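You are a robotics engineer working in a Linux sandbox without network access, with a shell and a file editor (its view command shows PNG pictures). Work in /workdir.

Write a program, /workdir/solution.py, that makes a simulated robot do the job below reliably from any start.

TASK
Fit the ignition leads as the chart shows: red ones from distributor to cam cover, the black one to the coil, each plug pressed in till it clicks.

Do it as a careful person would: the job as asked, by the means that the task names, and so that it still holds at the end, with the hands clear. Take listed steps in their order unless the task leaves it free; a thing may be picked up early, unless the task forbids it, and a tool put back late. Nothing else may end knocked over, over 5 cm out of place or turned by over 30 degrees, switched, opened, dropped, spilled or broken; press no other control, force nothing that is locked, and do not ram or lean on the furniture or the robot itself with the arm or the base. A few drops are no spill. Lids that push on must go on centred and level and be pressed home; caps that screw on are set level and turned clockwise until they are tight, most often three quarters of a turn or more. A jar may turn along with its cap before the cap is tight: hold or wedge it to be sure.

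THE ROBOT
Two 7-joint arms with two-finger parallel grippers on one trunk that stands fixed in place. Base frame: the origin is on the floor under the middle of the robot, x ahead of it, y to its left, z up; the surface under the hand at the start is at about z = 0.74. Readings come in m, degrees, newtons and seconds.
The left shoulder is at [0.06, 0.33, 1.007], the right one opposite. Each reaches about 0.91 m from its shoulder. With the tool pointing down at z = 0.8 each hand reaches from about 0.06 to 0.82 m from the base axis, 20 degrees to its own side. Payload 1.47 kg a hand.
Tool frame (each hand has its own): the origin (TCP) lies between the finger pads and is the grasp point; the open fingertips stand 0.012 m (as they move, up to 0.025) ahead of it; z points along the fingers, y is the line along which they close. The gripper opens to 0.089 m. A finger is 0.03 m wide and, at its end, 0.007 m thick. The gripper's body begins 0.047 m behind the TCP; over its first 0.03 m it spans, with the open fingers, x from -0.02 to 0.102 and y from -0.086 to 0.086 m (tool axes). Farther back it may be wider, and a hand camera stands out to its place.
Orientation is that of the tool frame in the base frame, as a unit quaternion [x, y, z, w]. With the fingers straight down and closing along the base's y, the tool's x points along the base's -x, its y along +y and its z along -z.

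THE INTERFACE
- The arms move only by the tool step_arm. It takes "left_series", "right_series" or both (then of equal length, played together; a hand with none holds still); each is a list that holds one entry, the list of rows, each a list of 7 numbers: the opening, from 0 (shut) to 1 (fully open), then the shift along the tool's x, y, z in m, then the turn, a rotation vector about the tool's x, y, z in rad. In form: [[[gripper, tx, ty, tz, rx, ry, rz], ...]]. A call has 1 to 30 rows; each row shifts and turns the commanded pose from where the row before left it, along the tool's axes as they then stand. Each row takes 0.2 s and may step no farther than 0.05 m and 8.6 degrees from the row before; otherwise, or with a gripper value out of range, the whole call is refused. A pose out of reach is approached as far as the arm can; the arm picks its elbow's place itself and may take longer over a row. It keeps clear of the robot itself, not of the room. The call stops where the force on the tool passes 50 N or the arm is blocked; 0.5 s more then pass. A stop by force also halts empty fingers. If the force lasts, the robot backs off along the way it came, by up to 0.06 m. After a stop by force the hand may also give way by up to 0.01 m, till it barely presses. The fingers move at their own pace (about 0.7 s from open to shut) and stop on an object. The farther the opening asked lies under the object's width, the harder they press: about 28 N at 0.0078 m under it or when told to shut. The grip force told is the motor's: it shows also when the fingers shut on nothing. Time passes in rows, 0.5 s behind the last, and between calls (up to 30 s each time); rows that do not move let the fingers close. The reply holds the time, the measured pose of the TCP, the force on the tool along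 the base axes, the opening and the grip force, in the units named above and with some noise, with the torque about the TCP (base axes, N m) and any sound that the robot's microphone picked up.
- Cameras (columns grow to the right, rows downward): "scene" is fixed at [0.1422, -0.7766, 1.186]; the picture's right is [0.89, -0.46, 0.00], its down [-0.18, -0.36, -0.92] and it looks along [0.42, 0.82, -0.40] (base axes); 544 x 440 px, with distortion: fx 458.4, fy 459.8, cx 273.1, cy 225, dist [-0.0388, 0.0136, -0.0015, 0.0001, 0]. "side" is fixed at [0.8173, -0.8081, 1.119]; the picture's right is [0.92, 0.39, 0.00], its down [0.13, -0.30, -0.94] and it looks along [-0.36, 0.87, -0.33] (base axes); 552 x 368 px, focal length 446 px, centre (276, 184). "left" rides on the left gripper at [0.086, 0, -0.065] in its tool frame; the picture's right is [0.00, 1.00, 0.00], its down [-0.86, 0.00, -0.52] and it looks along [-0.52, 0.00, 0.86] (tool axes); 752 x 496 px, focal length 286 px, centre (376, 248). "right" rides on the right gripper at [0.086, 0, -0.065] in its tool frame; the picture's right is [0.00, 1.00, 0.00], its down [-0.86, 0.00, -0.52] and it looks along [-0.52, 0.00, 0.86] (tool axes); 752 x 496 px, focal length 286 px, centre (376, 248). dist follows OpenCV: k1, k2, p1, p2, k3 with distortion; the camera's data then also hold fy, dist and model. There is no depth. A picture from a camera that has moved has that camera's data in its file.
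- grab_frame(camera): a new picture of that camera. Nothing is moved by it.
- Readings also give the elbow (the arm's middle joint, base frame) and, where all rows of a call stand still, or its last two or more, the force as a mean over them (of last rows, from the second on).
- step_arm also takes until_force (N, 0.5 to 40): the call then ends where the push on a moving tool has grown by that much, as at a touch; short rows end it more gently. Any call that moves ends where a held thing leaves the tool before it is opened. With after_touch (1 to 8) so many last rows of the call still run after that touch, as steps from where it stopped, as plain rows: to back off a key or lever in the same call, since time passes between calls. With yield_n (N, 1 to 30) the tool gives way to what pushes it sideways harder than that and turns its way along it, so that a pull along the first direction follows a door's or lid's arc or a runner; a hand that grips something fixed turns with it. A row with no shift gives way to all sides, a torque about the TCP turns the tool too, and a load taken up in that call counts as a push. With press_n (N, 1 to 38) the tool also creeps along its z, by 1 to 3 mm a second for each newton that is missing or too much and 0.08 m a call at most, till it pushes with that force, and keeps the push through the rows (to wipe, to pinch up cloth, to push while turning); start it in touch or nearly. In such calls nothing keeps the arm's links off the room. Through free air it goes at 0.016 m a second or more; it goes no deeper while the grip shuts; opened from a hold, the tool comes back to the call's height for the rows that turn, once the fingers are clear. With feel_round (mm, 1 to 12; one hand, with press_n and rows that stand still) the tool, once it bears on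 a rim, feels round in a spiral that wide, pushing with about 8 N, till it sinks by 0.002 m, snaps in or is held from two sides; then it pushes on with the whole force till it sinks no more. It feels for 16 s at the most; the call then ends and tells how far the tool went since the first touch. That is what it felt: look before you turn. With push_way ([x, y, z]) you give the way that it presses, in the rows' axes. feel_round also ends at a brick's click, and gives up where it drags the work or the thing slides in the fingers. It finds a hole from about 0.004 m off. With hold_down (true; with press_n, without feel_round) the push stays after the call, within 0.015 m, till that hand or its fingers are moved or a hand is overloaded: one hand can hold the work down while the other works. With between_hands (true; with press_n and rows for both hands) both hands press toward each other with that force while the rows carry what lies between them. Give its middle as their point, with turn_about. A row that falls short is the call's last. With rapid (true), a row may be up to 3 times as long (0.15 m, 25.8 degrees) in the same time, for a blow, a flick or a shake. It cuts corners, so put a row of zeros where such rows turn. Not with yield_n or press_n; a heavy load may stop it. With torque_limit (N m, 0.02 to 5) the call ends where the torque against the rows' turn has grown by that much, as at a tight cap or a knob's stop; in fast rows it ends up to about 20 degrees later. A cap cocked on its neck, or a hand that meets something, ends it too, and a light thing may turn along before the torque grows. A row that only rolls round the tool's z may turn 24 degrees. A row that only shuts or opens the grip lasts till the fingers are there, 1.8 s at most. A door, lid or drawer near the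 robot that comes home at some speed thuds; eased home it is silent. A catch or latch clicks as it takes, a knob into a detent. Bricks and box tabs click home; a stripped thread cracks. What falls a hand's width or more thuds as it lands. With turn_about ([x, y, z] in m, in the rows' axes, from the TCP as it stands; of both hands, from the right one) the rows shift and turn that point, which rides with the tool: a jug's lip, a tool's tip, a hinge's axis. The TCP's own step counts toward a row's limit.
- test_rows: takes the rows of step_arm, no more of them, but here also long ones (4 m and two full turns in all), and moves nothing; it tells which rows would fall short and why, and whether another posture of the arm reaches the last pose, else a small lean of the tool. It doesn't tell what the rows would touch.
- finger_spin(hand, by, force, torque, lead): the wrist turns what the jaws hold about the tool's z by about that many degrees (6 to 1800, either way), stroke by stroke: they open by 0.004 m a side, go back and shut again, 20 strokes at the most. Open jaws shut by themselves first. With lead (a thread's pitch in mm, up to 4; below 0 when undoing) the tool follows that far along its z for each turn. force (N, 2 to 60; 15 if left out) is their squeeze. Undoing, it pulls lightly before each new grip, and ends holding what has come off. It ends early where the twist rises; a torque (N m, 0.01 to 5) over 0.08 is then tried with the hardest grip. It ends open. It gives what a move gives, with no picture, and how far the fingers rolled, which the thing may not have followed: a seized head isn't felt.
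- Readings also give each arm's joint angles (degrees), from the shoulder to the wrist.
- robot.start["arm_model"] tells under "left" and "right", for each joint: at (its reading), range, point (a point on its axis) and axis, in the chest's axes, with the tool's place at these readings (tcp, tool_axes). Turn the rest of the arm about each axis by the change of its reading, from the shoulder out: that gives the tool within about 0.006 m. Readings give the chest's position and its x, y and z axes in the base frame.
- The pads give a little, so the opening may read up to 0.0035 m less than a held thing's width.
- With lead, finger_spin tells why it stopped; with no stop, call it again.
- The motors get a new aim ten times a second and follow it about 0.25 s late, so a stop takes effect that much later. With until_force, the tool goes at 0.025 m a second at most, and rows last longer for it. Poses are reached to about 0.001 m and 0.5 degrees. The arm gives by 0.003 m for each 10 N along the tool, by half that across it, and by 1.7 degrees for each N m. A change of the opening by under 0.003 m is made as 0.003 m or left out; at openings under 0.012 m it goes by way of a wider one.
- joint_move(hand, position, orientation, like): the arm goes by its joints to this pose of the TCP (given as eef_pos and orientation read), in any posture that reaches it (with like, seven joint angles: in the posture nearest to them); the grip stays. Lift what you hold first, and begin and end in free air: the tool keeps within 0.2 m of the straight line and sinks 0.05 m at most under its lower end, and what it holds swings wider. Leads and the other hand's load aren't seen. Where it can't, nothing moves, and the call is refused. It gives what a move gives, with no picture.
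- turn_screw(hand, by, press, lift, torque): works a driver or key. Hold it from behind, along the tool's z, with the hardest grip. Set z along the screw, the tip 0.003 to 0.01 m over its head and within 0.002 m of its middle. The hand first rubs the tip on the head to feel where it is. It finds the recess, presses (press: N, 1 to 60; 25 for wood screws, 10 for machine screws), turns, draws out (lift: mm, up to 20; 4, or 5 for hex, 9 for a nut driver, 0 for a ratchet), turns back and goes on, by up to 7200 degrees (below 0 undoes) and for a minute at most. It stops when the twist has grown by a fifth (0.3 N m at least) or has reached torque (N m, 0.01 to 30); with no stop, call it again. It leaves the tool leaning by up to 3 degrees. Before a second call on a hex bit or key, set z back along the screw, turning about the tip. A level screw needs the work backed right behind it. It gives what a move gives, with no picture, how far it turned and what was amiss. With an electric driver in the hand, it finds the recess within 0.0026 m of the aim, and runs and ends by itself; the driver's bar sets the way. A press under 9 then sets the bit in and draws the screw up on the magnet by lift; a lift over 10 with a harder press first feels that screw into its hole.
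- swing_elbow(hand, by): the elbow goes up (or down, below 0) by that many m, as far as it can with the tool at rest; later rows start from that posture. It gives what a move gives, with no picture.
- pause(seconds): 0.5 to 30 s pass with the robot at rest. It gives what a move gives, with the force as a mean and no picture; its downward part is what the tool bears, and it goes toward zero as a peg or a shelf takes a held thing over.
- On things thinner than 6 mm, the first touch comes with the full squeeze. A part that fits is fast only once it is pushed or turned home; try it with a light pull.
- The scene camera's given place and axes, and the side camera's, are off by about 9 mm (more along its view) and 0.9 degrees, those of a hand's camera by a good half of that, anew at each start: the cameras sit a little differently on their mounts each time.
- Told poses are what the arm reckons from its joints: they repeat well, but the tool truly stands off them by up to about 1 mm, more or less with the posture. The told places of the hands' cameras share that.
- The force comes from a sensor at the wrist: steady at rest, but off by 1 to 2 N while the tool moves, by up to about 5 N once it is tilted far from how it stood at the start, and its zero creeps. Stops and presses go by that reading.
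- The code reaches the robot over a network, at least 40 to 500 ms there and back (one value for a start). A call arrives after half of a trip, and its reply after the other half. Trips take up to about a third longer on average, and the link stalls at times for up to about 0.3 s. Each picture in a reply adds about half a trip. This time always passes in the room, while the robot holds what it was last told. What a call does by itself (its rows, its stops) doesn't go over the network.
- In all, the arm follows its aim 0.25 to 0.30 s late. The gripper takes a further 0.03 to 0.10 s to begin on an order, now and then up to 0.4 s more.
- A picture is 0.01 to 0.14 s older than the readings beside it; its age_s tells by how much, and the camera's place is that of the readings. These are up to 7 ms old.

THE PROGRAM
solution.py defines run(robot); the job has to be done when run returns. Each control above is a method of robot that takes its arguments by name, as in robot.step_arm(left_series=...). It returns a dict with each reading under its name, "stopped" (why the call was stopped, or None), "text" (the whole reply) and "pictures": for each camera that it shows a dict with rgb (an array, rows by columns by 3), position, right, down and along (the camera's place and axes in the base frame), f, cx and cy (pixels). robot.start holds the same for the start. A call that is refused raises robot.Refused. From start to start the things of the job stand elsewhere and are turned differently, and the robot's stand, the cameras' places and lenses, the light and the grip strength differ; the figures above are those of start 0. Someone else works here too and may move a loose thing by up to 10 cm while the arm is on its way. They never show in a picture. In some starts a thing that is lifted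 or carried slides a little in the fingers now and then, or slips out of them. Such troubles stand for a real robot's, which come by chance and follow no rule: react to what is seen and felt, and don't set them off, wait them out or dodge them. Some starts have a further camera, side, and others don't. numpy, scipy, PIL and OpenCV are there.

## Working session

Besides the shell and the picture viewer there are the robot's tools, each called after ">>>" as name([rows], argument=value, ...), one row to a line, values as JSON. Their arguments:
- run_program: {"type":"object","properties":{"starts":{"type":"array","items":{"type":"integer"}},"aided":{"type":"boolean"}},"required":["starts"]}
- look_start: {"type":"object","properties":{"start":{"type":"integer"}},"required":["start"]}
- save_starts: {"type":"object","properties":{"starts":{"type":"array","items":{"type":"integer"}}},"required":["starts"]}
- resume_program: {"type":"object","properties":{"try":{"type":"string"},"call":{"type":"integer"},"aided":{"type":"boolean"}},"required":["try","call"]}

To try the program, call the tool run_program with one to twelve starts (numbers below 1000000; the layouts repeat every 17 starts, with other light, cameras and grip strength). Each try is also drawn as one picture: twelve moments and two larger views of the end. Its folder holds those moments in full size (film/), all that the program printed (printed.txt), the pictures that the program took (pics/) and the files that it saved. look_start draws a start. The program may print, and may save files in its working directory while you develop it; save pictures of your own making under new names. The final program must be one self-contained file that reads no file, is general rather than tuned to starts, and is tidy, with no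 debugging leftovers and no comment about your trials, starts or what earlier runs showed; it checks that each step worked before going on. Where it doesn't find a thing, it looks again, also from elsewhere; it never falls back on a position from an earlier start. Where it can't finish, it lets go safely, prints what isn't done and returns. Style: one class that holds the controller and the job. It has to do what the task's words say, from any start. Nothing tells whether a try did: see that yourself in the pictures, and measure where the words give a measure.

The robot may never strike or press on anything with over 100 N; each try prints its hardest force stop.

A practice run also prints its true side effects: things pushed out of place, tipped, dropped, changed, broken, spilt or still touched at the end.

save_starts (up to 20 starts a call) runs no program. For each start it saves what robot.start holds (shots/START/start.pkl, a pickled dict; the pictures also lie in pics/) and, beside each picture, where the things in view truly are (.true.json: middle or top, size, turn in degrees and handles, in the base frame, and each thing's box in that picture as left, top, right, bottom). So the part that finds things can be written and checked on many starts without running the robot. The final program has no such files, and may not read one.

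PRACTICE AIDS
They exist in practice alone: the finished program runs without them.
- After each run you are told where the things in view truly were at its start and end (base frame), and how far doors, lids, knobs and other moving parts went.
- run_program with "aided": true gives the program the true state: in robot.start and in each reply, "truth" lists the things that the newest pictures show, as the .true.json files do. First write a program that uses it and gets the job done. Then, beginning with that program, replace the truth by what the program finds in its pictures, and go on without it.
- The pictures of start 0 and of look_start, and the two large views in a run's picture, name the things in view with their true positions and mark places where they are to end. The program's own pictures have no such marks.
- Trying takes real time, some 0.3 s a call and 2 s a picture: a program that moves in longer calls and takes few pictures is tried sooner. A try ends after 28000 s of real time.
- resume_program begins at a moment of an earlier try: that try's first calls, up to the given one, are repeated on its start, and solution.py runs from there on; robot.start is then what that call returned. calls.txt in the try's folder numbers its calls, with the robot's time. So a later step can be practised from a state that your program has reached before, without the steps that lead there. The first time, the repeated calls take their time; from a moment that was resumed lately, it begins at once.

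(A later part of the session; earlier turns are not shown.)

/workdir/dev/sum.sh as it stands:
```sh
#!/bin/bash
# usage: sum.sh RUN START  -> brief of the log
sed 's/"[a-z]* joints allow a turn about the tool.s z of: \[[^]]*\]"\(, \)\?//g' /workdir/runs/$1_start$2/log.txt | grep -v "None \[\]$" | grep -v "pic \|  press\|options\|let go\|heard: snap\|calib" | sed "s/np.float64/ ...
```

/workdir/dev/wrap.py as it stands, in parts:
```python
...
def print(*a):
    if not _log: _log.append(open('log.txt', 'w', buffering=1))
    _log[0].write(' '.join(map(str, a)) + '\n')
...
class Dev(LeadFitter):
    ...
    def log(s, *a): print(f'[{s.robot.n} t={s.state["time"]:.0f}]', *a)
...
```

>>> run_program(starts=[35,36,37,38,39,40,41,42,43,45,49,50], aided=true)

```text
start 35: the program ran to its end; ended at 1025 s after 865 calls; force stops 0; side effects: none; picture: runs/017_start35/film.png
truly, at the start (base frame, m): red ignition lead middle [0.471, -0.025, 0.748]; red plug middle [0.469, 0.277, 0.748], turned 1.0 degrees; red plug middle [0.483, -0.328, 0.748], turned -175.0 degrees; red ignition lead middle [0.472, 0.099, 0.748]; red plug middle [0.528, 0.395, 0.748], turned 166.0 degrees; red plug middle [0.436, -0.202, 0.748], turned -10.0 degrees; red ignition lead middle [0.547, -0.045, 0.744]; red plug middle [0.562, 0.258, 0.748], turned -158.0 degrees; red plug middle [0.532, -0.348, 0.748], turned -10.0 degrees; red ignition lead middle [0.654, 0.032, 0.745]; red plug middle [0.653, 0.334, 0.748], turned 0.0 degrees; red plug middle [0.644, -0.272, 0.748], turned 176.0 degrees; black ignition lead middle [0.616, -0.05, 0.744]; black plug middle [0.628, 0.123, 0.748], turned -166.0 degrees; black plug middle [0.606, -0.222, 0.748], turned -159.0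 degrees; ignition chart middle [0.747, -0.017, 0.904], turned -93.0 degrees
truly, at the end (base frame, m): red ignition lead middle [0.38, -0.034, 1.006]; red plug middle [0.378, 0.05, 0.851], turned -163.0 degrees; red plug middle [0.391, -0.127, 0.851], turned -22.0 degrees; red ignition lead middle [0.374, 0.026, 1.003]; red plug middle [0.378, 0.13, 0.851], turned -167.0 degrees; red plug middle [0.391, -0.083, 0.851], turned -16.0 degrees; red ignition lead middle [0.354, 0.041, 0.988]; red plug middle [0.378, 0.21, 0.851], turned -166.0 degrees; red plug middle [0.348, -0.127, 0.851], turned -19.0 degrees; red ignition lead middle [0.352, 0.104, 0.981]; red plug middle [0.377, 0.29, 0.851], turned -166.0 degrees; red plug middle [0.348, -0.083, 0.851], turned -18.0 degrees; black ignition lead middle [0.365, -0.174, 0.941]; black plug middle [0.37, -0.105, 0.851], turned -150.0 degrees; black plug middle [0.37, -0.245, 0.851], turned -44.0 degrees; ignition chart middle [0.747, -0.017, 0.904], turned -93.0 degrees

start 36: the program ran to its end; ended at 1326 s after 862 calls; force stops 0; side effects: none; picture: runs/017_start36/film.png
truly, at the start (base frame, m): red ignition lead middle [0.634, -0.002, 0.749]; red plug middle [0.78, 0.258, 0.753], turned -104.0 degrees; red plug middle [0.575, -0.29, 0.748], turned -174.0 degrees; red ignition lead middle [0.55, 0.134, 0.744]; red plug middle [0.555, 0.436, 0.748], turned -173.0 degrees; red plug middle [0.521, -0.167, 0.748], turned 177.0 degrees; red ignition lead middle [0.738, -0.084, 0.749]; red plug middle [0.735, 0.215, 0.749], turned 6.0 degrees; red plug middle [0.809, -0.375, 0.749], turned -142.0 degrees; red ignition lead middle [0.694, 0.142, 0.744]; red plug middle [0.711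, 0.442, 0.748], turned -174.0 degrees; red plug middle [0.663, -0.157, 0.748], turned -179.0 degrees; black ignition lead middle [0.76, -0.033, 0.745]; black plug middle [0.725, 0.136, 0.748], turned -168.0 degrees; black plug middle [0.799, -0.202, 0.748], turned 10.0 degrees
truly, at the end (base frame, m): red ignition lead middle [0.481, 0.016, 1.006]; red plug middle [0.478, 0.1, 0.851], turned -166.0 degrees; red plug middle [0.492, -0.077, 0.851], turned -13.0 degrees; red ignition lead middle [0.46, 0.092, 0.988]; red plug middle [0.478, 0.26, 0.851], turned -166.0 degrees; red plug middle [0.448, -0.077, 0.851], turned -15.0 degrees; red ignition lead middle [0.464, 0.155, 0.982]; red plug middle [0.478, 0.34, 0.851], turned 14.0 degrees; red plug middle [0.448, -0.033, 0.851], turned 169.0 degrees; red ignition lead middle [0.476, 0.069, 1.003]; red plug middle [0.478, 0.18, 0.851], turned -165.0 degrees; red plug middle [0.492, -0.033, 0.851], turned -16.0 degrees; black ignition lead middle [0.474, -0.125, 0.939]; black plug middle [0.47, -0.055, 0.851], turned 46.0 degrees; black plug middle [0.47, -0.195, 0.851], turned 119.0 degrees; ignition chart middle [0.899, 0.104, 0.904], turned -78.0 degrees

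start 37: the program ran to its end; ended at 1112 s after 786 calls; force stops 0; side effects: none; picture: runs/017_start37/film.png
truly, at the start (base frame, m): red ignition lead middle [0.517, -0.016, 0.747]; red plug middle [0.63, 0.254, 0.759], turned 38.0 degrees; red plug middle [0.517, -0.311, 0.748], turned -166.0 degrees; red ignition lead middle [0.641, -0.048, 0.748]; red plug middle [0.657, 0.254, 0.749], turned -14.0 degrees; red plug middle [0.602, -0.348, 0.748], turned 173.0 degrees; red ignition lead middle [0.529, 0.109, 0.744]; red plug middle [0.536, 0.411, 0.748], turned -7.0 degrees; red plug middle [0.501, -0.191, 0.748], turned -13.0 degrees; red ignition lead middle [0.636, -0.012, 0.744]; red plug middle [0.631, 0.29, 0.748], turned 176.0 degrees; red plug middle [0.67, -0.313, 0.748], turned 7.0 degrees; black ignition lead middle [0.684, -0.013, 0.744]; black plug middle [0.679, 0.16, 0.748], turned -19.0 degrees; black plug middle [0.708, -0.184, 0.748], turned -158.0 degrees
truly, at the end (base frame, m): red ignition lead middle [0.434, -0.034, 1.006]; red plug middle [0.428, 0.05, 0.851], turned -163.0 degrees; red plug middle [0.441, -0.127, 0.851], turned -15.0 degrees; red ignition lead middle [0.415, 0.041, 0.989]; red plug middle [0.428, 0.21, 0.851], turned 14.0 degrees; red plug middle [0.398, -0.127, 0.851], turned 167.0 degrees; red ignition lead middle [0.429, 0.02, 1.002]; red plug middle [0.428, 0.13, 0.851], turned -163.0 degrees; red plug middle [0.442, -0.083, 0.851], turned -18.0 degrees; red ignition lead middle [0.406, 0.103, 0.981]; red plug middle [0.428, 0.29, 0.851], turned -163.0 degrees; red plug middle [0.398, -0.083, 0.851], turned -19.0 degrees; black ignition lead middle [0.415, -0.174, 0.941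]; black plug middle [0.42, -0.105, 0.851], turned -151.0 degrees; black plug middle [0.42, -0.245, 0.851], turned -44.0 degrees; ignition chart middle [0.803, -0.039, 0.904], turned -85.0 degrees

start 38: the program ran to its end; ended at 1307 s after 846 calls; force stops 0; side effects: none; picture: runs/017_start38/film.png
truly, at the start (base frame, m): red ignition lead middle [0.513, 0.058, 0.744]; red plug middle [0.521, -0.245, 0.748], turned -1.0 degrees; red ignition lead middle [0.556, 0.088, 0.744]; red plug middle [0.538, 0.391, 0.748], turned -4.0 degrees; red plug middle [0.572, -0.214, 0.748], turned 0.0 degrees; red ignition lead middle [0.633, -0.027, 0.746]; red plug middle [0.752, 0.247, 0.748], turned 155.0 degrees; red plug middle [0.575, -0.323, 0.748], turned -8.0 degrees; red ignition lead middle [0.676, 0.051, 0.744]; red plug middle [0.639, 0.35, 0.748], turned -167.0 degrees; red plug middle [0.702, -0.251, 0.748], turned -173.0 degrees; black ignition lead middle [0.735, -0.108, 0.748]; black plug middle [0.695, 0.06, 0.748], turned -167.0 degrees; black plug middle [0.792, -0.272, 0.748], turned 20.0 degrees
truly, at the end (base frame, m): red ignition lead middle [0.431, -0.034, 1.006]; red plug middle [0.428, 0.05, 0.851], turned -166.0 degrees; red plug middle [0.442, -0.127, 0.851], turned -11.0 degrees; red ignition lead middle [0.407, 0.042, 0.988]; red plug middle [0.428, 0.21, 0.851], turned -163.0 degrees; red plug middle [0.398, -0.127, 0.851], turned -16.0 degrees; red ignition lead middle [0.425, 0.021, 1.002]; red plug middle [0.428, 0.13, 0.851], turned -165.0 degrees; red plug middle [0.442, -0.083, 0.851], turned -20.0 degrees; red ignition lead middle [0.405, 0.103, 0.981]; red plug middle [0.428, 0.29, 0.851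], turned -165.0 degrees; red plug middle [0.398, -0.083, 0.851], turned -21.0 degrees; black ignition lead middle [0.415, -0.174, 0.941]; black plug middle [0.42, -0.105, 0.851], turned -151.0 degrees; black plug middle [0.42, -0.245, 0.851], turned -42.0 degrees; ignition chart middle [0.824, 0.011, 0.904], turned -100.0 degrees

start 39: the program ran to its end; ended at 1306 s after 841 calls; force stops 0; side effects: none; picture: runs/017_start39/film.png
truly, at the start (base frame, m): red ignition lead middle [0.563, 0.075, 0.744]; red plug middle [0.556, 0.378, 0.748], turned -2.0 degrees; red plug middle [0.57, -0.228, 0.748], turned -1.0 degrees; red ignition lead middle [0.657, -0.069, 0.748]; red plug middle [0.698, 0.229, 0.748], turned 171.0 degrees; red plug middle [0.61, -0.368, 0.748], turned 175.0 degrees; red ignition lead middle [0.671, -0.036, 0.744]; red plug middle [0.628, 0.263, 0.748], turned 0.0 degrees; red plug middle [0.727, -0.334, 0.748], turned 6.0 degrees; red ignition lead middle [0.686, 0.115, 0.747]; red plug middle [0.684, 0.414, 0.748], turned 11.0 degrees; red plug middle [0.656, -0.185, 0.748], turned -175.0 degrees; black ignition lead middle [0.739, -0.072, 0.744]; black plug middle [0.714, 0.099, 0.748], turned -146.0 degrees; black plug middle [0.765, -0.243, 0.748], turned -156.0 degrees
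truly, at the end (base frame, m): red ignition lead middle [0.488, -0.033, 1.006]; red plug middle [0.478, 0.05, 0.851], turned -164.0 degrees; red plug middle [0.492, -0.127, 0.851], turned -12.0 degrees; red ignition lead middle [0.481, 0.027, 1.001]; red plug middle [0.478, 0.131, 0.851], turned -168.0 degrees; red plug middle [0.492, -0.083, 0.851], turned -10.0 degrees; red ignition lead middle [0.457, 0.04, 0.988]; red plug middle [0.478, 0.21, 0.851], turned -166.0 degrees; red plug middle [0.448, -0.127, 0.851], turned -19.0 degrees; red ignition lead middle [0.463, 0.105, 0.982]; red plug middle [0.478, 0.29, 0.851], turned 1.0 degrees; red plug middle [0.448, -0.083, 0.851], turned -179.0 degrees; black ignition lead middle [0.464, -0.174, 0.941]; black plug middle [0.47, -0.105, 0.851], turned -148.0 degrees; black plug middle [0.47, -0.245, 0.851], turned -46.0 degrees; ignition chart middle [0.857, 0.102, 0.904], turned -84.0 degrees

start 40: the program ran to its end; ended at 1203 s after 917 calls; force stops 0; side effects: none; picture: runs/017_start40/film.png
truly, at the start (base frame, m): red ignition lead middle [0.54, -0.087, 0.746]; red plug middle [0.561, 0.213, 0.748], turned -177.0 degrees; red plug middle [0.486, -0.384, 0.748], turned -14.0 degrees; red ignition lead middle [0.555, 0.016, 0.749]; red plug middle [0.549, 0.317, 0.748], turned -6.0 degrees; red plug middle [0.546, -0.285, 0.748], turned -6.0 degrees; red ignition lead middle [0.571, 0.134, 0.751]; red plug middle [0.591, 0.435, 0.748], turned -5.0 degrees; red plug middle [0.585, -0.166, 0.749], turned -166.0 degrees; red ignition lead middle [0.783, -0.042, 0.745]; red plug middle [0.814, 0.259, 0.748], turned -7.0 degrees; red plug middle [0.753, -0.344, 0.748],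 turned 175.0 degrees; black ignition lead middle [0.722, -0.09, 0.744]; black plug middle [0.753, 0.08, 0.748], turned 180.0 degrees; black plug middle [0.691, -0.261, 0.748], turned -165.0 degrees
truly, at the end (base frame, m): red ignition lead middle [0.479, -0.033, 1.006]; red plug middle [0.478, 0.05, 0.851], turned -165.0 degrees; red plug middle [0.491, -0.127, 0.851], turned -9.0 degrees; red ignition lead middle [0.479, 0.02, 1.003]; red plug middle [0.478, 0.131, 0.851], turned 17.0 degrees; red plug middle [0.492, -0.083, 0.851], turned 165.0 degrees; red ignition lead middle [0.46, 0.044, 0.988]; red plug middle [0.478, 0.21, 0.851], turned 15.0 degrees; red plug middle [0.448, -0.127, 0.851], turned 171.0 degrees; red ignition lead middle [0.455, 0.102, 0.981]; red plug middle [0.478, 0.29, 0.851], turned -162.0 degrees; red plug middle [0.448, -0.083, 0.851], turned -22.0 degrees; black ignition lead middle [0.467, -0.175, 0.941]; black plug middle [0.47, -0.105, 0.851], turned -150.0 degrees; black plug middle [0.47, -0.245, 0.851], turned -46.0 degrees

start 41: the program ran to its end; ended at 1718 s after 1109 calls; force stops 0; side effects: ht red a on the floor; ht red b on the floor; picture: runs/017_start41/film.png
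truly, at the start (base frame, m): red ignition lead middle [0.554, -0.046, 0.744]; red plug middle [0.517, 0.254, 0.748], turned 5.0 degrees; red plug middle [0.583, -0.348, 0.748], turned -173.0 degrees; red ignition lead middle [0.494, 0.115, 0.744]; red plug middle [0.491, 0.418, 0.748], turned -7.0 degrees; red plug middle [0.496, -0.188, 0.748], turned -3.0 degrees; red ignition lead middle [0.6, 0.031, 0.744]; red plug middle [0.59, 0.333, 0.748], turned -179.0 degrees; red plug middle [0.652, -0.265, 0.748], turned -161.0 degrees; red ignition lead middle [0.551, 0.057, 0.746]; red plug middle [0.549, 0.36, 0.748], turned -180.0 degrees; red plug middle [0.545, -0.247, 0.748], turned -3.0 degrees; black ignition lead middle [0.683, -0.063, 0.744]; black plug middle [0.676, 0.109, 0.748], turned -167.0 degrees; black plug middle [0.691, -0.236, 0.748], turned -152.0 degrees
truly, at the end (base frame, m): red ignition lead middle [0.407, 0.045, 0.989]; red plug middle [0.428, 0.21, 0.851], turned -153.0 degrees; red plug middle [0.398, -0.127, 0.851], turned -41.0 degrees; red ignition lead middle [0.171, -1.048, 0.004]; red plug middle [0.047, -0.841, 0.008], turned -176.0 degrees; red ignition lead middle [0.404, 0.103, 0.98]; red plug middle [0.427, 0.29, 0.851], turned -167.0 degrees; red plug middle [0.398, -0.083, 0.851], turned -15.0 degrees; red ignition lead middle [0.432, 0.028, 1.003]; red plug middle [0.427, 0.13, 0.851], turned 15.0 degrees; red plug middle [0.441, -0.083, 0.851], turned 169.0 degrees; black ignition lead middle [0.415, -0.174, 0.941]; black plug middle [0.42, -0.105, 0.851], turned -147.0 degrees; black plug middle [0.42, -0.245, 0.851], turned -48.0 degrees; ignition chart middle [0.786, 0.037, 0.904], turned -90.0 degrees

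start 42: the program ran to its end; ended at 1277 s after 882 calls; force stops 0; side effects: none; picture: runs/017_start42/film.png
truly, at the start (base frame, m): red ignition lead middle [0.432, -0.013, 0.744]; red plug middle [0.447, 0.289, 0.748], turned -6.0 degrees; red plug middle [0.416, -0.316, 0.748], turned -5.0 degrees; red ignition lead middle [0.472, 0.102, 0.744]; red plug middle [0.48, 0.405, 0.748], turned -8.0 degrees; red plug middle [0.462, -0.201, 0.748], turned -5.0 degrees; red ignition lead middle [0.507, -0.009, 0.744]; red plug middle [0.488, 0.293, 0.748], turned -152.0 degrees; red plug middle [0.524, -0.312, 0.748], turned -4.0 degrees; red ignition lead middle [0.602, -0.045, 0.746]; red plug middle [0.597, 0.256, 0.748], turned -172.0 degrees; red plug middle [0.59, -0.348, 0.748], turned 0.0 degrees; black ignition lead middle [0.591, -0.053, 0.744]; black plug middle [0.545, 0.113, 0.748], turned -135.0 degrees; black plug middle [0.64, -0.22, 0.748], turned -134.0 degrees
truly, at the end (base frame, m): red ignition lead middle [0.333, -0.034, 1.006]; red plug middle [0.328, 0.05, 0.851], turned -163.0 degrees; red plug middle [0.341, -0.127, 0.851], turned -17.0 degrees; red ignition lead middle [0.327, 0.026, 1.003]; red plug middle [0.328, 0.13, 0.851], turned -164.0 degrees; red plug middle [0.342, -0.083, 0.851], turned -15.0 degrees; red ignition lead middle [0.305, 0.041, 0.988]; red plug middle [0.328, 0.21, 0.851], turned -165.0 degrees; red plug middle [0.298, -0.127, 0.851], turned -20.0 degrees; red ignition lead middle [0.31, 0.105, 0.981]; red plug middle [0.328, 0.29, 0.851], turned 16.0 degrees; red plug middle [0.298, -0.083, 0.851], turned 168.0 degrees; black ignition lead middle [0.315, -0.173, 0.941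]; black plug middle [0.32, -0.105, 0.851], turned -145.0 degrees; black plug middle [0.32, -0.244, 0.851], turned -30.0 degrees

start 43: the program ran to its end; ended at 996 s after 797 calls; force stops 0; side effects: none; picture: runs/017_start43/film.png
truly, at the start (base frame, m): red ignition lead middle [0.558, -0.031, 0.744]; red plug middle [0.545, 0.269, 0.748], turned -168.0 degrees; red plug middle [0.524, -0.331, 0.748], turned 167.0 degrees; red ignition lead middle [0.603, 0.166, 0.744]; red plug middle [0.588, 0.468, 0.748], turned -4.0 degrees; red plug middle [0.616, -0.137, 0.748], turned -1.0 degrees; red ignition lead middle [0.711, -0.021, 0.744]; red plug middle [0.746, 0.28, 0.748], turned -163.0 degrees; red plug middle [0.676, -0.322, 0.748], turned -14.0 degrees; red ignition lead middle [0.667, 0.151, 0.744]; red plug middle [0.662, 0.454, 0.748], turned -169.0 degrees; red plug middle [0.671, -0.152, 0.748], turned -136.0 degrees; black ignition lead middle [0.746, -0.098, 0.744]; black plug middle [0.761, 0.074, 0.748], turned -175.0 degrees; black plug middle [0.733, -0.271, 0.748], turned -159.0 degrees
truly, at the end (base frame, m): red ignition lead middle [0.482, 0.017, 1.006]; red plug middle [0.478, 0.101, 0.851], turned -166.0 degrees; red plug middle [0.492, -0.077, 0.851], turned -13.0 degrees; red ignition lead middle [0.476, 0.075, 1.002]; red plug middle [0.478, 0.181, 0.851], turned -164.0 degrees; red plug middle [0.492, -0.033, 0.851], turned -26.0 degrees; red ignition lead middle [0.454, 0.091, 0.987]; red plug middle [0.478, 0.26, 0.851], turned -168.0 degrees; red plug middle [0.448, -0.077, 0.851], turned -13.0 degrees; red ignition lead middle [0.447, 0.155, 0.98]; red plug middle [0.478, 0.34, 0.851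], turned -166.0 degrees; red plug middle [0.448, -0.033, 0.851], turned -27.0 degrees; black ignition lead middle [0.465, -0.123, 0.941]; black plug middle [0.47, -0.055, 0.851], turned -160.0 degrees; black plug middle [0.47, -0.195, 0.851], turned -46.0 degrees

start 45: the program ran to its end; ended at 1505 s after 924 calls; force stops 0; side effects: none; picture: runs/017_start45/film.png
truly, at the start (base frame, m): red ignition lead middle [0.516, 0.024, 0.747]; red plug middle [0.527, 0.324, 0.761], turned 134.0 degrees; red plug middle [0.475, -0.275, 0.748], turned -10.0 degrees; red ignition lead middle [0.53, 0.142, 0.748]; red plug middle [0.501, 0.442, 0.749], turned -167.0 degrees; red plug middle [0.56, -0.159, 0.748], turned 8.0 degrees; red ignition lead middle [0.602, -0.036, 0.745]; red plug middle [0.693, 0.249, 0.75], turned -120.0 degrees; red plug middle [0.553, -0.334, 0.748], turned -13.0 degrees; red ignition lead middle [0.661, 0.108, 0.744]; red plug middle [0.679, 0.41, 0.748], turned -7.0 degrees; red plug middle [0.626, -0.193, 0.748], turned -9.0 degrees; black ignition lead middle [0.675, -0.117, 0.744]; black plug middle [0.718, 0.05, 0.748], turned -163.0 degrees; black plug middle [0.632, -0.285, 0.748], turned -174.0 degrees
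truly, at the end (base frame, m): red ignition lead middle [0.406, 0.044, 0.988]; red plug middle [0.428, 0.21, 0.851], turned -165.0 degrees; red plug middle [0.398, -0.127, 0.851], turned -6.0 degrees; red ignition lead middle [0.424, 0.026, 1.002]; red plug middle [0.428, 0.13, 0.851], turned -165.0 degrees; red plug middle [0.442, -0.083, 0.851], turned -29.0 degrees; red ignition lead middle [0.43, -0.042, 1.004]; red plug middle [0.427, 0.05, 0.851], turned -166.0 degrees; red plug middle [0.442, -0.127, 0.851], turned -18.0 degrees; red ignition lead middle [0.405, 0.102, 0.981]; red plug middle [0.428, 0.29, 0.851], turned -164.0 degrees; red plug middle [0.398, -0.083, 0.851], turned -16.0 degrees; black ignition lead middle [0.415, -0.174, 0.941]; black plug middle [0.42, -0.105, 0.851], turned -137.0 degrees; black plug middle [0.42, -0.245, 0.851], turned -48.0 degrees

start 49: the program ran to its end; ended at 1194 s after 933 calls; force stops 0; side effects: none; picture: runs/017_start49/film.png
truly, at the start (base frame, m): red ignition lead middle [0.529, 0.112, 0.744]; red plug middle [0.535, 0.414, 0.748], turned 4.0 degrees; red plug middle [0.504, -0.19, 0.748], turned 174.0 degrees; red ignition lead middle [0.497, 0.183, 0.744]; red plug middle [0.519, 0.485, 0.748], turned 166.0 degrees; red plug middle [0.486, -0.12, 0.748], turned -1.0 degrees; red ignition lead middle [0.686, -0.005, 0.744]; red plug middle [0.637, 0.293, 0.748], turned 8.0 degrees; red plug middle [0.719, -0.306, 0.748], turned -173.0 degrees; red ignition lead middle [0.604, 0.065, 0.744]; red plug middle [0.628, 0.367, 0.748], turned -170.0 degrees; red plug middle [0.58, -0.237, 0.748], turned -146.0 degrees; black ignition lead middle [0.669, 0.047, 0.748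]; black plug middle [0.696, 0.218, 0.748], turned -14.0 degrees; black plug middle [0.648, -0.125, 0.748], turned 177.0 degrees
truly, at the end (base frame, m): red ignition lead middle [0.43, 0.017, 1.006]; red plug middle [0.428, 0.1, 0.851], turned -163.0 degrees; red plug middle [0.442, -0.077, 0.851], turned -15.0 degrees; red ignition lead middle [0.405, 0.154, 0.98]; red plug middle [0.428, 0.34, 0.851], turned -163.0 degrees; red plug middle [0.398, -0.033, 0.851], turned -19.0 degrees; red ignition lead middle [0.406, 0.091, 0.988]; red plug middle [0.428, 0.26, 0.851], turned -164.0 degrees; red plug middle [0.398, -0.077, 0.851], turned -20.0 degrees; red ignition lead middle [0.424, 0.069, 1.003]; red plug middle [0.428, 0.18, 0.851], turned -164.0 degrees; red plug middle [0.441, -0.033, 0.851], turned -18.0 degrees; black ignition lead middle [0.418, -0.125, 0.941]; black plug middle [0.42, -0.055, 0.851], turned -151.0 degrees; black plug middle [0.421, -0.195, 0.851], turned -45.0 degrees; ignition chart middle [0.84, -0.038, 0.904], turned -76.0 degrees

start 50: the program ran to its end; ended at 1295 s after 934 calls; force stops 0; side effects: none; picture: runs/017_start50/film.png
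truly, at the start (base frame, m): red ignition lead middle [0.551, -0.049, 0.746]; red plug middle [0.546, -0.351, 0.748], turned 175.0 degrees; red ignition lead middle [0.543, 0.025, 0.749]; red plug middle [0.562, 0.327, 0.749], turned -13.0 degrees; red plug middle [0.528, -0.278, 0.748], turned 179.0 degrees; red ignition lead middle [0.619, -0.071, 0.744]; red plug middle [0.599, 0.23, 0.748], turned -169.0 degrees; red plug middle [0.604, -0.373, 0.748], turned 177.0 degrees; red ignition lead middle [0.658, 0.08, 0.744]; red plug middle [0.637, 0.382, 0.748], turned -169.0 degrees; red plug middle [0.674, -0.222, 0.748], turned -174.0 degrees; black ignition lead middle [0.703, -0.151, 0.744]; black plug middle [0.715, 0.022, 0.748], turned -174.0 degrees; black plug middle [0.693, -0.324, 0.748], turned -158.0 degrees
truly, at the end (base frame, m): red ignition lead middle [0.47, -0.021, 0.999]; red plug middle [0.478, 0.05, 0.851], turned -161.0 degrees; red plug middle [0.492, -0.127, 0.851], turned -25.0 degrees; red ignition lead middle [0.469, 0.022, 1.004]; red plug middle [0.478, 0.131, 0.851], turned -171.0 degrees; red plug middle [0.491, -0.083, 0.851], turned -4.0 degrees; red ignition lead middle [0.448, 0.041, 0.987]; red plug middle [0.478, 0.21, 0.851], turned -165.0 degrees; red plug middle [0.448, -0.127, 0.851], turned -15.0 degrees; red ignition lead middle [0.433, 0.104, 0.976]; red plug middle [0.478, 0.29, 0.851], turned -165.0 degrees; red plug middle [0.448, -0.083, 0.851], turned -23.0 degrees; black ignition lead middle [0.467, -0.173, 0.941]; black plug middle [0.47, -0.105, 0.851], turned -147.0 degrees; black plug middle [0.47, -0.245, 0.851], turned -50.0 degrees; ignition chart middle [0.908, 0.032, 0.904], turned -102.0 degrees
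```

```bash
cd /workdir; dev/sum.sh 017 41 220 | grep -v "watch\|approach\|probe\|seat\|tilt" | awk '{print} /thud/{c++; if(c==1) n=NR} n&&NR>n+3{exit}'
```

```text
[24 t=51] CHECKPOINT survey calls 24
[28 t=54] scan [(r,0.58,-0.36,-84),(r,0.59,0.35,90),(r,0.55,0.37,90),(r,0.66,-0.27,-72),(r,0.51,0.26,96),(b,0.69,-0.24,-84),(r,0.55,-0.26,-90),(b,0.68,0.12,90),(r,0.49,0.43,96),(r,0.5,-0.2,-90)]
[28 t=54] DRAG drag_best lay_out right red [ 0.5 -0.2] -> [ 0.35 -1.16]
[39 t=74] take right True [ 0.4964 -0.1836  0.7637] dz 2.4 open 0.027 lift 0.0 lean 0 cost 1.47 -> 0.0165
[63 t=108] scan [(r,0.58,-0.36,-84),(r,0.59,0.35,90),(r,0.55,0.37,90),(r,0.66,-0.27,-72),(r,0.51,0.26,96),(b,0.69,-0.24,-90),(r,0.54,-0.26,-96),(b,0.68,0.12,90),(r,0.45,-0.35,78)]
[63 t=108] DRAG drag_best lay_out right red [ 0.54 -0.26] -> [ 0.35 -1.16]
[73 t=126] take right True [ 0.5452 -0.239   0.7682] dz 1.7 open 0.021 lift 0.0 lean 40 cost 1.3 -> 0.0159
[82 t=137] DRAG take_back pull_free left red [0.52 0.16] -> [0.54 0.29]
[93 t=155] take left True [0.5265 0.1462 0.7736] dz 2.4 open 0.035 lift 0.0 lean 44 cost 2.11 -> 0.0157
[117 t=197] scan [(r,0.59,0.35,90),(r,0.57,-0.34,-90),(r,0.54,0.29,96),(r,0.66,-0.27,-72),(b,0.69,-0.24,-90),(b,0.68,0.12,90),(r,0.45,-0.35,78),(r,0.44,-0.52,78)]
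[117 t=197] DRAG drag_best lay_out right red [ 0.57 -0.34] -> [ 0.44 -1.08]
[125 t=212] take right True [ 0.5726 -0.3178  0.7678] dz 2.0 open 0.027 lift 0.0 lean 40 cost 0.0 -> 0.0165
[149 t=245] scan [(r,0.59,0.35,90),(r,0.66,-0.27,-72),(r,0.49,-0.46,84),(b,0.69,-0.24,-90),(b,0.67,0.12,96),(r,0.45,-0.35,78),(r,0.44,-0.52,78)]
[149 t=245] DRAG drag_best lay_out right red [ 0.66 -0.27] -> [ 0.48 -1.03]
[160 t=263] take right True [ 0.649  -0.2561  0.7678] dz 1.8 open 0.027 lift 0.0 lean 40 cost 0.0 -> 0.0165
[184 t=295] scan [(r,0.53,-0.41,84),(r,0.49,-0.46,84),(b,0.69,-0.24,-90),(b,0.68,0.12,90),(r,0.45,-0.35,78),(r,0.44,-0.52,78)]
[184 t=295] DRAG drag_best lay_out right black [ 0.69 -0.24] -> [ 0.69 -0.78]
[193 t=313] take right True [ 0.6875 -0.2283  0.7704] dz 1.0 open 0.027 lift 0.0 lean 22 cost 1.17 -> 0.0159
[213 t=338] scan [(b,0.67,-0.42,96),(r,0.53,-0.41,84),(r,0.49,-0.46,84),(r,0.45,-0.35,84),(r,0.44,-0.52,78),(b,0.69,-0.79,-90)]
[213 t=338] DRAG drag_best lay_out right red [ 0.53 -0.41] -> [0.6  0.07]
[224 t=356] take right True [ 0.533  -0.4323  0.7678] dz 2.1 open 0.027 lift 0.0 lean 40 cost 0.0 -> 0.0165
[234 t=374] scan [(b,0.67,-0.42,96),(r,0.49,-0.46,84),(r,0.54,-0.56,-102),(r,0.45,-0.35,84),(r,0.44,-0.52,78),(r,0.6,0.07,90),(b,0.69,-0.79,-90)]
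[234 t=374] DRAG lay_out take_both_ends left red [0.6  0.07] -> [0.6  0.34]
[242 t=389] take left True [0.5958 0.045  0.7678] dz 2.2 open 0.027 lift 0.0 lean 40 cost 0.0 -> 0.0165
[253 t=407] scan [(b,0.67,-0.42,96),(r,0.6,0.34,90),(r,0.57,-0.29,-96),(r,0.49,-0.46,84),(r,0.45,-0.35,84),(r,0.44,-0.52,78),(b,0.69,-0.79,-90)]
[263 t=424] take left True [0.599  0.3163 0.7678] dz 2.2 open 0.027 lift 0.0 lean 40 cost 0.0 -> 0.0165
[263 t=424] DRAG part lay_out right red [ 0.57 -0.29] -> [ 0.48 -1.03]
[271 t=438] take right True [ 0.5673 -0.2693  0.7678] dz 1.8 open 0.027 lift 0.0 lean 40 cost 0.0 -> 0.0165
   [272 t=441.2] step_arm stopped in row 3 (right hand): the force on the tool changed by as much as was asked; the commanded pose now lies on the rows line,as far along as the tool got ["stopped in row 3 (right hand): t
[275 t=446] DRAG failed
[291 t=471] scan [(b,0.67,-0.42,90),(r,0.6,0.33,90),(r,0.57,-0.3,-96),(r,0.37,-0.98,-84),(r,0.5,-0.46,78),(r,0.45,-0.35,78),(r,0.44,-1.08,-84),(b,0.69,-0.79,-90),(r,0.44,-0.52,78),(r,0.35,-1.15,-90)]
[299 t=488] take left True [0.5989 0.3085 0.7678] dz 2.2 open 0.027 lift 0.0 lean 40 cost 0.0 -> 0.0165
[299 t=488] DRAG part lay_out right red [ 0.37 -0.98] -> [ 0.48 -1.03]
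[310 t=507] take right True [ 0.37   -0.9553  0.7682] dz 2.1 open 0.021 lift 0.0 lean 40 cost 3.96 -> 0.0165
[324 t=534] scan [(b,0.67,-0.42,96),(r,0.6,0.33,90),(r,0.57,-0.3,-96),(r,0.5,-0.46,78),(r,0.42,-0.45,84),(r,0.43,-0.52,78),(b,0.69,-0.79,-90)]
[340 t=560] take left True [0.5982 0.2994 0.7659] dz 1.6 open 0.03 lift 0.0 lean 57 cost 0.0 -> 0.0165
[359 t=589] take right True [ 0.5692 -0.2424  0.7662] dz 1.3 open 0.03 lift 0.0 lean 56 cost 0.0 -> 0.0165
[360 t=591] CHECKPOINT both0 calls 360
[412 t=660] CHECKPOINT S1 calls 412
[416 t=663] scan [(b,0.67,-0.42,96),(r,0.49,-0.46,84),(r,0.42,-0.45,84),(r,0.43,-0.52,84),(b,0.69,-0.79,-90)]
[416 t=663] DRAG drag_best lay_out right red [ 0.49 -0.46] -> [0.6  0.07]
[427 t=681] take right True [ 0.493  -0.4776  0.7678] dz 2.2 open 0.027 lift 0.0 lean 40 cost 0.0 -> 0.0165
[437 t=701] scan [(b,0.67,-0.42,96),(r,0.56,-0.56,-90),(r,0.44,-0.48,84),(r,0.6,0.06,84),(r,0.68,-0.76,-84),(b,0.69,-0.79,-90)]
[437 t=701] DRAG lay_out take_both_ends left red [0.6  0.06] -> [0.6  0.34]
[446 t=718] take left True [0.6005 0.0506 0.7637] dz 2.6 open 0.027 lift 0.0 lean 0 cost 1.63 -> 0.0165
[457 t=736] scan [(b,0.67,-0.42,90),(r,0.66,-0.45,-78),(r,0.6,0.34,90),(r,0.52,-0.29,-96),(b,0.69,-0.79,-84),(r,0.37,-0.93,-102)]
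[474 t=763] take left True [0.6001 0.3069 0.7659] dz 1.0 open 0.03 lift 0.0 lean 57 cost 0.0 -> 0.0165
[492 t=790] take right False [ 0.5039 -0.2296  0.7677] dz 0.0 open 0.03 lift 0.0 lean 47 cost 0.0 -> 0.0296
[492 t=790] FAILED TRY {right: T2,left: S2} [left]
[506 t=812] scan [(r,0.71,-0.41,-60),(r,0.6,0.34,84),(b,0.72,-0.42,78),(r,0.5,-0.28,-96),(r,0.38,-0.29,90),(b,0.69,-0.79,-84),(r,0.37,-0.93,-102)]
[506 t=812] DRAG drag_best lay_out right red [ 0.37 -0.93] -> [ 0.35 -1.16]
[517 t=833] take right True [ 0.3722 -0.9024  0.7691] dz 2.5 open 0.035 lift 0.0 lean 56 cost 1.53 -> 0.0171
[535 t=857] scan [(r,0.71,-0.41,-60),(r,0.6,0.34,84),(b,0.72,-0.42,78),(r,0.49,-0.28,-102),(r,0.42,-0.55,84),(b,0.69,-0.79,-90)]
[535 t=857] DRAG lay_out take_both_ends right red [ 0.49 -0.28] -> [ 0.62 -0.36]
[549 t=886] DRAG failed
[564 t=910] scan [(r,0.71,-0.41,-60),(r,0.6,0.34,84),(b,0.72,-0.42,72),(r,0.49,-0.28,-108),(b,0.7,-0.79,-90),(r,0.42,-0.55,84),(r,0.35,-1.17,-84)]
[584 t=942] take left True [0.5991 0.3092 0.7659] dz 1.6 open 0.03 lift 0.0 lean 57 cost 0.0 -> 0.0159
[603 t=971] take right True [ 0.502  -0.2245  0.7677] dz 4.2 open 0.03 lift 0.0 lean 47 cost 0.0 -> 0.0165
[604 t=972] CHECKPOINT both1 calls 604
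[655 t=1041] CHECKPOINT S2 calls 655
[659 t=1045] scan [(b,0.72,-0.42,78),(r,0.73,-0.35,0),(r,0.42,-0.55,84),(b,0.69,-0.79,-90)]
[659 t=1045] DRAG drag_best lay_out right red [ 0.73 -0.35] -> [ 0.41 -1.11]
[669 t=1060] take right True [ 0.712  -0.3539  0.7678] dz 2.3 open 0.027 lift 0.0 lean 40 cost 0.0 -> 0.0159
[697 t=1096] scan [(b,0.72,-0.42,78),(b,0.69,-0.79,-90),(r,0.35,-0.73,48)]
[697 t=1096] DRAG drag_best lay_out right black [ 0.72 -0.42] -> [0.6  0.07]
[708 t=1113] take right True [ 0.7176 -0.4404  0.7678] dz 2.6 open 0.027 lift 0.0 lean 40 cost 0.0 -> 0.0165
[718 t=1130] scan [(b,0.6,-0.3,-90),(b,0.6,0.06,90),(r,0.35,-0.73,48)]
[718 t=1130] DRAG lay_out take_both_ends left black [0.6  0.06] -> [0.6  0.21]
[726 t=1145] take left True [0.6005 0.0502 0.7637] dz 2.5 open 0.027 lift 0.0 lean 0 cost 1.63 -> 0.0165
[737 t=1162] scan [(b,0.6,0.21,90),(b,0.59,-0.15,-96),(r,0.35,-0.73,48)]
[754 t=1188] take left True [0.5989 0.1775 0.7659] dz 1.0 open 0.03 lift 0.0 lean 57 cost 0.0 -> 0.0165
[773 t=1215] take right True [ 0.5945 -0.1004  0.7687] dz 1.2 open 0.03 lift 0.0 lean 28 cost 0.0 -> 0.0165
[774 t=1217] CHECKPOINT both2 calls 774
[824 t=1284] CHECKPOINT C calls 824
[828 t=1287] scan [(r,0.35,-0.73,48)]
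[828 t=1287] DRAG drag_best lay_out right red [ 0.35 -0.73] -> [0.6  0.07]
[837 t=1302] take right True [ 0.3385 -0.7496  0.7678] dz 1.8 open 0.027 lift 0.0 lean 40 cost 0.0 -> 0.0159
   [838 t=1309.5] step_arm None [heard: thud,thud]
[848 t=1327] scan [(r,0.61,0.06,72)]
[848 t=1327] DRAG lay_out take_both_ends left red [0.61 0.06] -> [0.6  0.34]
[856 t=1342] take left True [0.6039 0.0452 0.7678] dz 2.0 open 0.027 lift 0.0 lean 40 cost 1.25 -> 0.0165
[867 t=1361] scan [(r,0.6,0.34,84),(r,0.71,-0.26,-60)]
```

```bash
cd /workdir; cat > dev/t23.py <<'E'
import re,sys,glob,ast,numpy as np
for d in sorted(glob.glob(f'runs/{sys.argv[1]}_start*')):
    out=[];n=0
    for l in open(d+'/log.txt'):
        if 'DRAG failed' in l: out.append('!')
        elif 'NO GRIP' in l: out.append('?')
        elif 'DRAG' in l:
            y=float(l.split('->')[1].strip(' []\n').split()[1]); 
            out.append('b' if 'take_back' in l else 'part' if ' part ' in l else 'stir' if 'stir' in l else 'L' if ' left ' in l else 'P' if y<-0.6 else 'F' if y>0 else 'tail')
        elif 'CHECKPOINT S' in l or 'CHECKPOINT C' in l: out.append('|')
        elif 'FAILED TRY' in l: out.append('XX')
        elif 'probe False' in l: out.append('.')
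        elif 'thud' in l: out.append('THUD')
        elif 'heard: pop' in l: out.append('POP')
        elif 'left the tool' in l: out.append('SLIP')
        elif 'Stopped' in l or 'Not fitted' in l or 'All five' in l or 'Error' in l: out.append(l.strip()[:60])
    print(d[-7:],' '.join(out))
E
python3 dev/t23.py 017
```

```text
start35 P b b b P P P tail L | F L | F L | F L | F L | All five leads are fitted.
start36 P b P P P L tail L | F L | F L | F L | F L | All five leads are fitted.
start37 P P P b P | F L | F L | F L | F L | All five leads are fitted.
start38 P P P P b tail L | F L | F L | F L | F L | All five leads are fitted.
start39 P P b P b P L P | F L | F L | F L | F L | All five leads are fitted.
start40 P b ? b ? ? b P b b P P L | F L | F L tail L | F L | F L | All five leads are fitted.
start41 P P b P P P F L part ! part | F L XX P tail ! | P F L | F THUD L tail L | Stopped: no red lead could be laid out Not fitted: red lead T4 to S4
start42 P P b P ? ? stir P b b L | F L | F L | F L | F L | All five leads are fitted.
start43 P P P P tail L | F L | F L | F L | F L | All five leads are fitted.
start45 P P P b b b b b P P tail L | F L | F L | F L | F L | All five leads are fitted.
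start49 P P P P b b P F L part | F L . | F L | F L | F L | All five leads are fitted.
start50 P b SLIP ! b ! b b b P P P | F L | F L tail L | F L . | F L | All five leads are fitted.
```

```bash
cd /workdir; for s in 49 42; do echo == $s; dev/sum.sh 017 $s 200 | grep -v "watch\|approach\|probe\|seat\|tilt" | awk '{print} /both0/{exit}'; done
```

```text
== 49
[24 t=45] CHECKPOINT survey calls 24
[28 t=47] scan [(r,0.64,0.3,102),(r,0.63,0.38,84),(r,0.72,-0.32,-84),(r,0.58,-0.25,-96),(b,0.7,0.22,72),(r,0.53,0.43,90),(r,0.5,-0.2,-96),(r,0.52,0.5,90),(b,0.65,-0.13,-96),(r,0.48,-0.13,-90)]
[28 t=47] DRAG drag_best lay_out right red [ 0.5 -0.2] -> [ 0.35 -1.16]
[40 t=65] take right True [ 0.5044 -0.1822  0.7678] dz 2.3 open 0.027 lift 0.0 lean 40 cost 0.8 -> 0.0163
[68 t=95] scan [(r,0.64,0.3,102),(r,0.63,0.38,84),(r,0.72,-0.32,-90),(r,0.58,-0.25,-96),(b,0.7,0.22,72),(r,0.52,0.5,90),(b,0.65,-0.13,-96),(r,0.42,-0.52,78),(r,0.48,-0.13,-96)]
[68 t=95] DRAG drag_best lay_out right red [ 0.58 -0.25] -> [ 0.44 -1.08]
[79 t=110] take right True [ 0.5808 -0.2292  0.7678] dz 2.2 open 0.027 lift 0.0 lean 40 cost 0.0 -> 0.0163
[105 t=138] scan [(r,0.64,0.3,96),(r,0.72,-0.32,-90),(b,0.7,0.23,72),(r,0.5,-0.46,78),(r,0.52,0.5,90),(b,0.65,-0.13,-96),(r,0.48,-0.13,-96),(r,0.42,-0.52,78)]
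[105 t=138] DRAG drag_best lay_out right red [ 0.48 -0.13] -> [ 0.48 -1.03]
[115 t=152] take right True [ 0.4826 -0.1358  0.764 ] dz 2.3 open 0.024 lift 0.0 lean 0 cost 1.77 -> 0.0163
[139 t=179] scan [(r,0.64,0.3,96),(r,0.72,-0.32,-90),(b,0.7,0.22,72),(r,0.5,-0.46,78),(r,0.48,-0.29,84),(b,0.65,-0.13,-96),(r,0.42,-0.52,78)]
[139 t=179] DRAG drag_best lay_out right red [ 0.72 -0.32] -> [ 0.48 -1.03]
[147 t=192] take right True [ 0.7179 -0.2974  0.7678] dz 2.3 open 0.027 lift 0.0 lean 40 cost 0.0 -> 0.0163
[152 t=196] DRAG take_back pull_free left black [0.69 0.17] -> [0.69 0.27]
[161 t=210] take left True [0.6797 0.1546 0.7728] dz 1.1 open 0.027 lift 0.0 lean 44 cost 1.67 -> 0.0161
[170 t=226] DRAG take_back pull_free left black [0.7  0.17] -> [0.7  0.27]
[180 t=240] take left True [0.6822 0.1467 0.7728] dz 1.0 open 0.027 lift 0.0 lean 44 cost 1.87 -> 0.0151
[204 t=273] scan [(r,0.56,-0.42,78),(b,0.7,0.22,78),(r,0.5,-0.46,78),(r,0.48,-0.29,78),(b,0.63,-0.13,-102),(r,0.42,-0.52,78)]
[204 t=273] DRAG drag_best lay_out right black [ 0.63 -0.13] -> [ 0.69 -0.78]
[214 t=288] take right True [ 0.6378 -0.1186  0.7678] dz 2.1 open 0.027 lift 0.0 lean 40 cost 0.0 -> 0.0163
[236 t=309] scan [(b,0.68,-0.42,90),(r,0.56,-0.42,78),(r,0.5,-0.46,78),(r,0.48,-0.29,84),(r,0.42,-0.52,84)]
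[236 t=309] DRAG drag_best lay_out right red [ 0.48 -0.29] -> [0.6  0.11]
[244 t=321] take right True [ 0.4778 -0.3063  0.7678] dz 2.0 open 0.027 lift 0.0 lean 40 cost 0.0 -> 0.0161
[254 t=337] scan [(b,0.68,-0.42,90),(r,0.54,-0.36,84),(r,0.61,-0.22,72),(r,0.55,-0.51,-90),(r,0.6,0.11,84),(r,0.41,-0.52,84)]
[254 t=337] DRAG lay_out take_both_ends left red [0.6  0.11] -> [0.6  0.38]
[265 t=352] take left True [0.5987 0.0945 0.7678] dz 1.6 open 0.027 lift 0.0 lean 40 cost 0.0 -> 0.0163
[276 t=367] scan [(b,0.68,-0.42,90),(r,0.54,-0.35,84),(r,0.6,0.39,90),(r,0.58,-0.24,-84),(r,0.62,-0.08,72),(r,0.41,-0.52,84),(r,0.5,-0.71,-102)]
[284 t=380] take left True [0.5997 0.3646 0.7678] dz 1.8 open 0.027 lift 0.0 lean 40 cost 0.0 -> 0.0163
[284 t=380] DRAG part lay_out right red [ 0.5  -0.71] -> [ 0.43 -1.08]
[292 t=392] take right True [ 0.5065 -0.6795  0.7678] dz 2.1 open 0.027 lift 0.0 lean 40 cost 0.0 -> 0.0163
[306 t=428] scan [(b,0.68,-0.42,90),(r,0.6,0.39,90),(r,0.58,-0.24,-90),(r,0.53,-0.47,72),(r,0.51,-0.49,72),(r,0.42,-0.52,78)]
[323 t=450] take left True [0.5992 0.3553 0.766 ] dz -0.3 open 0.03 lift 0.0 lean 57 cost 0.0 -> 0.0163
[341 t=472] take right True [ 0.5827 -0.1852  0.7662] dz 0.8 open 0.03 lift 0.0 lean 56 cost 0.0 -> 0.0163
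[342 t=473] CHECKPOINT both0 calls 342
== 42
[24 t=49] CHECKPOINT survey calls 24
[28 t=52] scan [(r,0.59,0.27,102),(r,0.49,0.31,90),(r,0.45,0.3,90),(r,0.59,-0.36,-90),(r,0.53,-0.32,-84),(r,0.48,0.42,90),(b,0.54,0.12,102),(r,0.42,-0.33,-90),(r,0.46,-0.21,-90),(b,0.64,-0.23,-72)]
[28 t=52] DRAG drag_best lay_out right red [ 0.42 -0.33] -> [ 0.27 -1.16]
[39 t=70] take right True [ 0.4165 -0.3077  0.7678] dz 1.6 open 0.027 lift 0.0 lean 40 cost 0.0 -> 0.0164
[62 t=102] scan [(r,0.59,0.27,102),(r,0.49,0.31,90),(r,0.59,-0.36,-90),(r,0.53,-0.32,-84),(r,0.48,0.42,90),(b,0.54,0.12,102),(r,0.36,-0.45,78),(b,0.64,-0.23,-72),(r,0.46,-0.21,-90)]
[62 t=102] DRAG drag_best lay_out right red [ 0.46 -0.21] -> [ 0.4  -1.03]
[73 t=120] take right True [ 0.4628 -0.1928  0.7678] dz 2.1 open 0.027 lift 0.0 lean 40 cost 0.0 -> 0.0164
[78 t=125] DRAG take_back pull_free left red [0.53 0.17] -> [0.53 0.3 ]
[86 t=138] take left True [0.5233 0.1445 0.7712] dz 2.6 open 0.024 lift 0.0072 lean 0 cost 1.37 -> 0.0152
[114 t=181] scan [(r,0.53,0.3,90),(r,0.59,0.27,96),(r,0.59,-0.36,-90),(r,0.52,-0.33,-90),(r,0.43,-0.41,84),(b,0.54,0.09,114),(b,0.64,-0.26,-78),(r,0.36,-0.45,78)]
[114 t=181] DRAG drag_best lay_out right red [ 0.52 -0.33] -> [ 0.4  -1.03]
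[122 t=195] take right True [ 0.5205 -0.3153  0.7678] dz 2.0 open 0.027 lift 0.0 lean 40 cost 0.0 -> 0.0164
[146 t=223] scan [(r,0.59,0.27,96),(r,0.59,-0.36,-96),(r,0.46,-0.41,84),(r,0.43,-0.41,84),(b,0.54,0.09,108),(b,0.64,-0.26,-78),(r,0.36,-0.45,84)]
[146 t=223] NO GRIP [(right,[0.64,-0.263])]
[157 t=239] scan [(r,0.59,0.27,96),(r,0.59,-0.36,-96),(r,0.46,-0.41,84),(r,0.43,-0.41,84),(r,0.4,-1.05,-90),(b,0.64,-0.26,-84),(b,0.54,0.09,108),(r,0.36,-0.45,84),(r,0.28,-1.07,-84)]
[157 t=239] NO GRIP [(right,[0.638,-0.265])]
[169 t=257] scan [(r,0.59,0.27,96),(r,0.59,-0.36,-96),(r,0.46,-0.41,84),(r,0.43,-0.41,84),(r,0.4,-1.05,-90),(b,0.64,-0.26,-84),(b,0.54,0.09,108),(r,0.36,-0.45,84),(r,0.28,-1.07,-84)]
[169 t=257] DRAG drag_best stir left black [0.54 0.09] -> [ 0.56 -0.23]
[177 t=273] take left True [0.5485 0.071  0.7678] dz 2.0 open 0.027 lift 0.0 lean 40 cost 0.0 -> 0.0164
[190 t=299] scan [(r,0.57,0.26,84),(r,0.56,-0.37,-84),(r,0.46,-0.41,84),(r,0.43,-0.41,84),(b,0.58,-0.25,-36),(r,0.36,-0.45,78),(b,0.58,-0.03,18)]
[190 t=299] DRAG drag_best lay_out right black [ 0.58 -0.25] -> [ 0.59 -0.78]
[198 t=314] take right True [ 0.5612 -0.2444  0.7682] dz 1.4 open 0.021 lift 0.0 lean 40 cost 0.5 -> 0.016
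[205 t=321] DRAG take_back pull_free left red [0.56 0.12] -> [0.56 0.24]
[213 t=334] take left True [0.5596 0.1003 0.7678] dz 2.1 open 0.027 lift 0.0 lean 40 cost 0.0 -> 0.0164
[222 t=353] DRAG take_back pull_free left red [0.56 0.17] -> [0.56 0.29]
[230 t=367] take left True [0.5628 0.1483 0.7678] dz 2.3 open 0.027 lift 0.0 lean 40 cost 0.0 -> 0.016
[250 t=399] scan [(r,0.56,0.29,90),(b,0.58,-0.43,84),(r,0.56,-0.33,-90),(r,0.46,-0.41,84),(r,0.43,-0.41,84),(r,0.36,-0.45,78),(b,0.59,-0.79,-84)]
[250 t=399] DRAG lay_out take_both_ends left red [0.56 0.29] -> [0.5  0.33]
[259 t=414] take left True [0.5609 0.2732 0.7678] dz 2.0 open 0.027 lift 0.0 lean 40 cost 0.0 -> 0.0164
[270 t=429] scan [(r,0.5,0.34,96),(b,0.58,-0.43,84),(r,0.46,-0.41,84),(r,0.43,-0.41,84),(r,0.57,-0.29,-84),(r,0.36,-0.45,78),(b,0.59,-0.79,-84)]
[286 t=452] take left True [0.5008 0.305  0.7659] dz 1.2 open 0.03 lift 0.0 lean 57 cost 0.0 -> 0.0164
[302 t=476] take right True [ 0.5611 -0.2246  0.7659] dz 1.3 open 0.03 lift 0.0 lean 57 cost 0.0 -> 0.0164
[303 t=477] CHECKPOINT both0 calls 303
```

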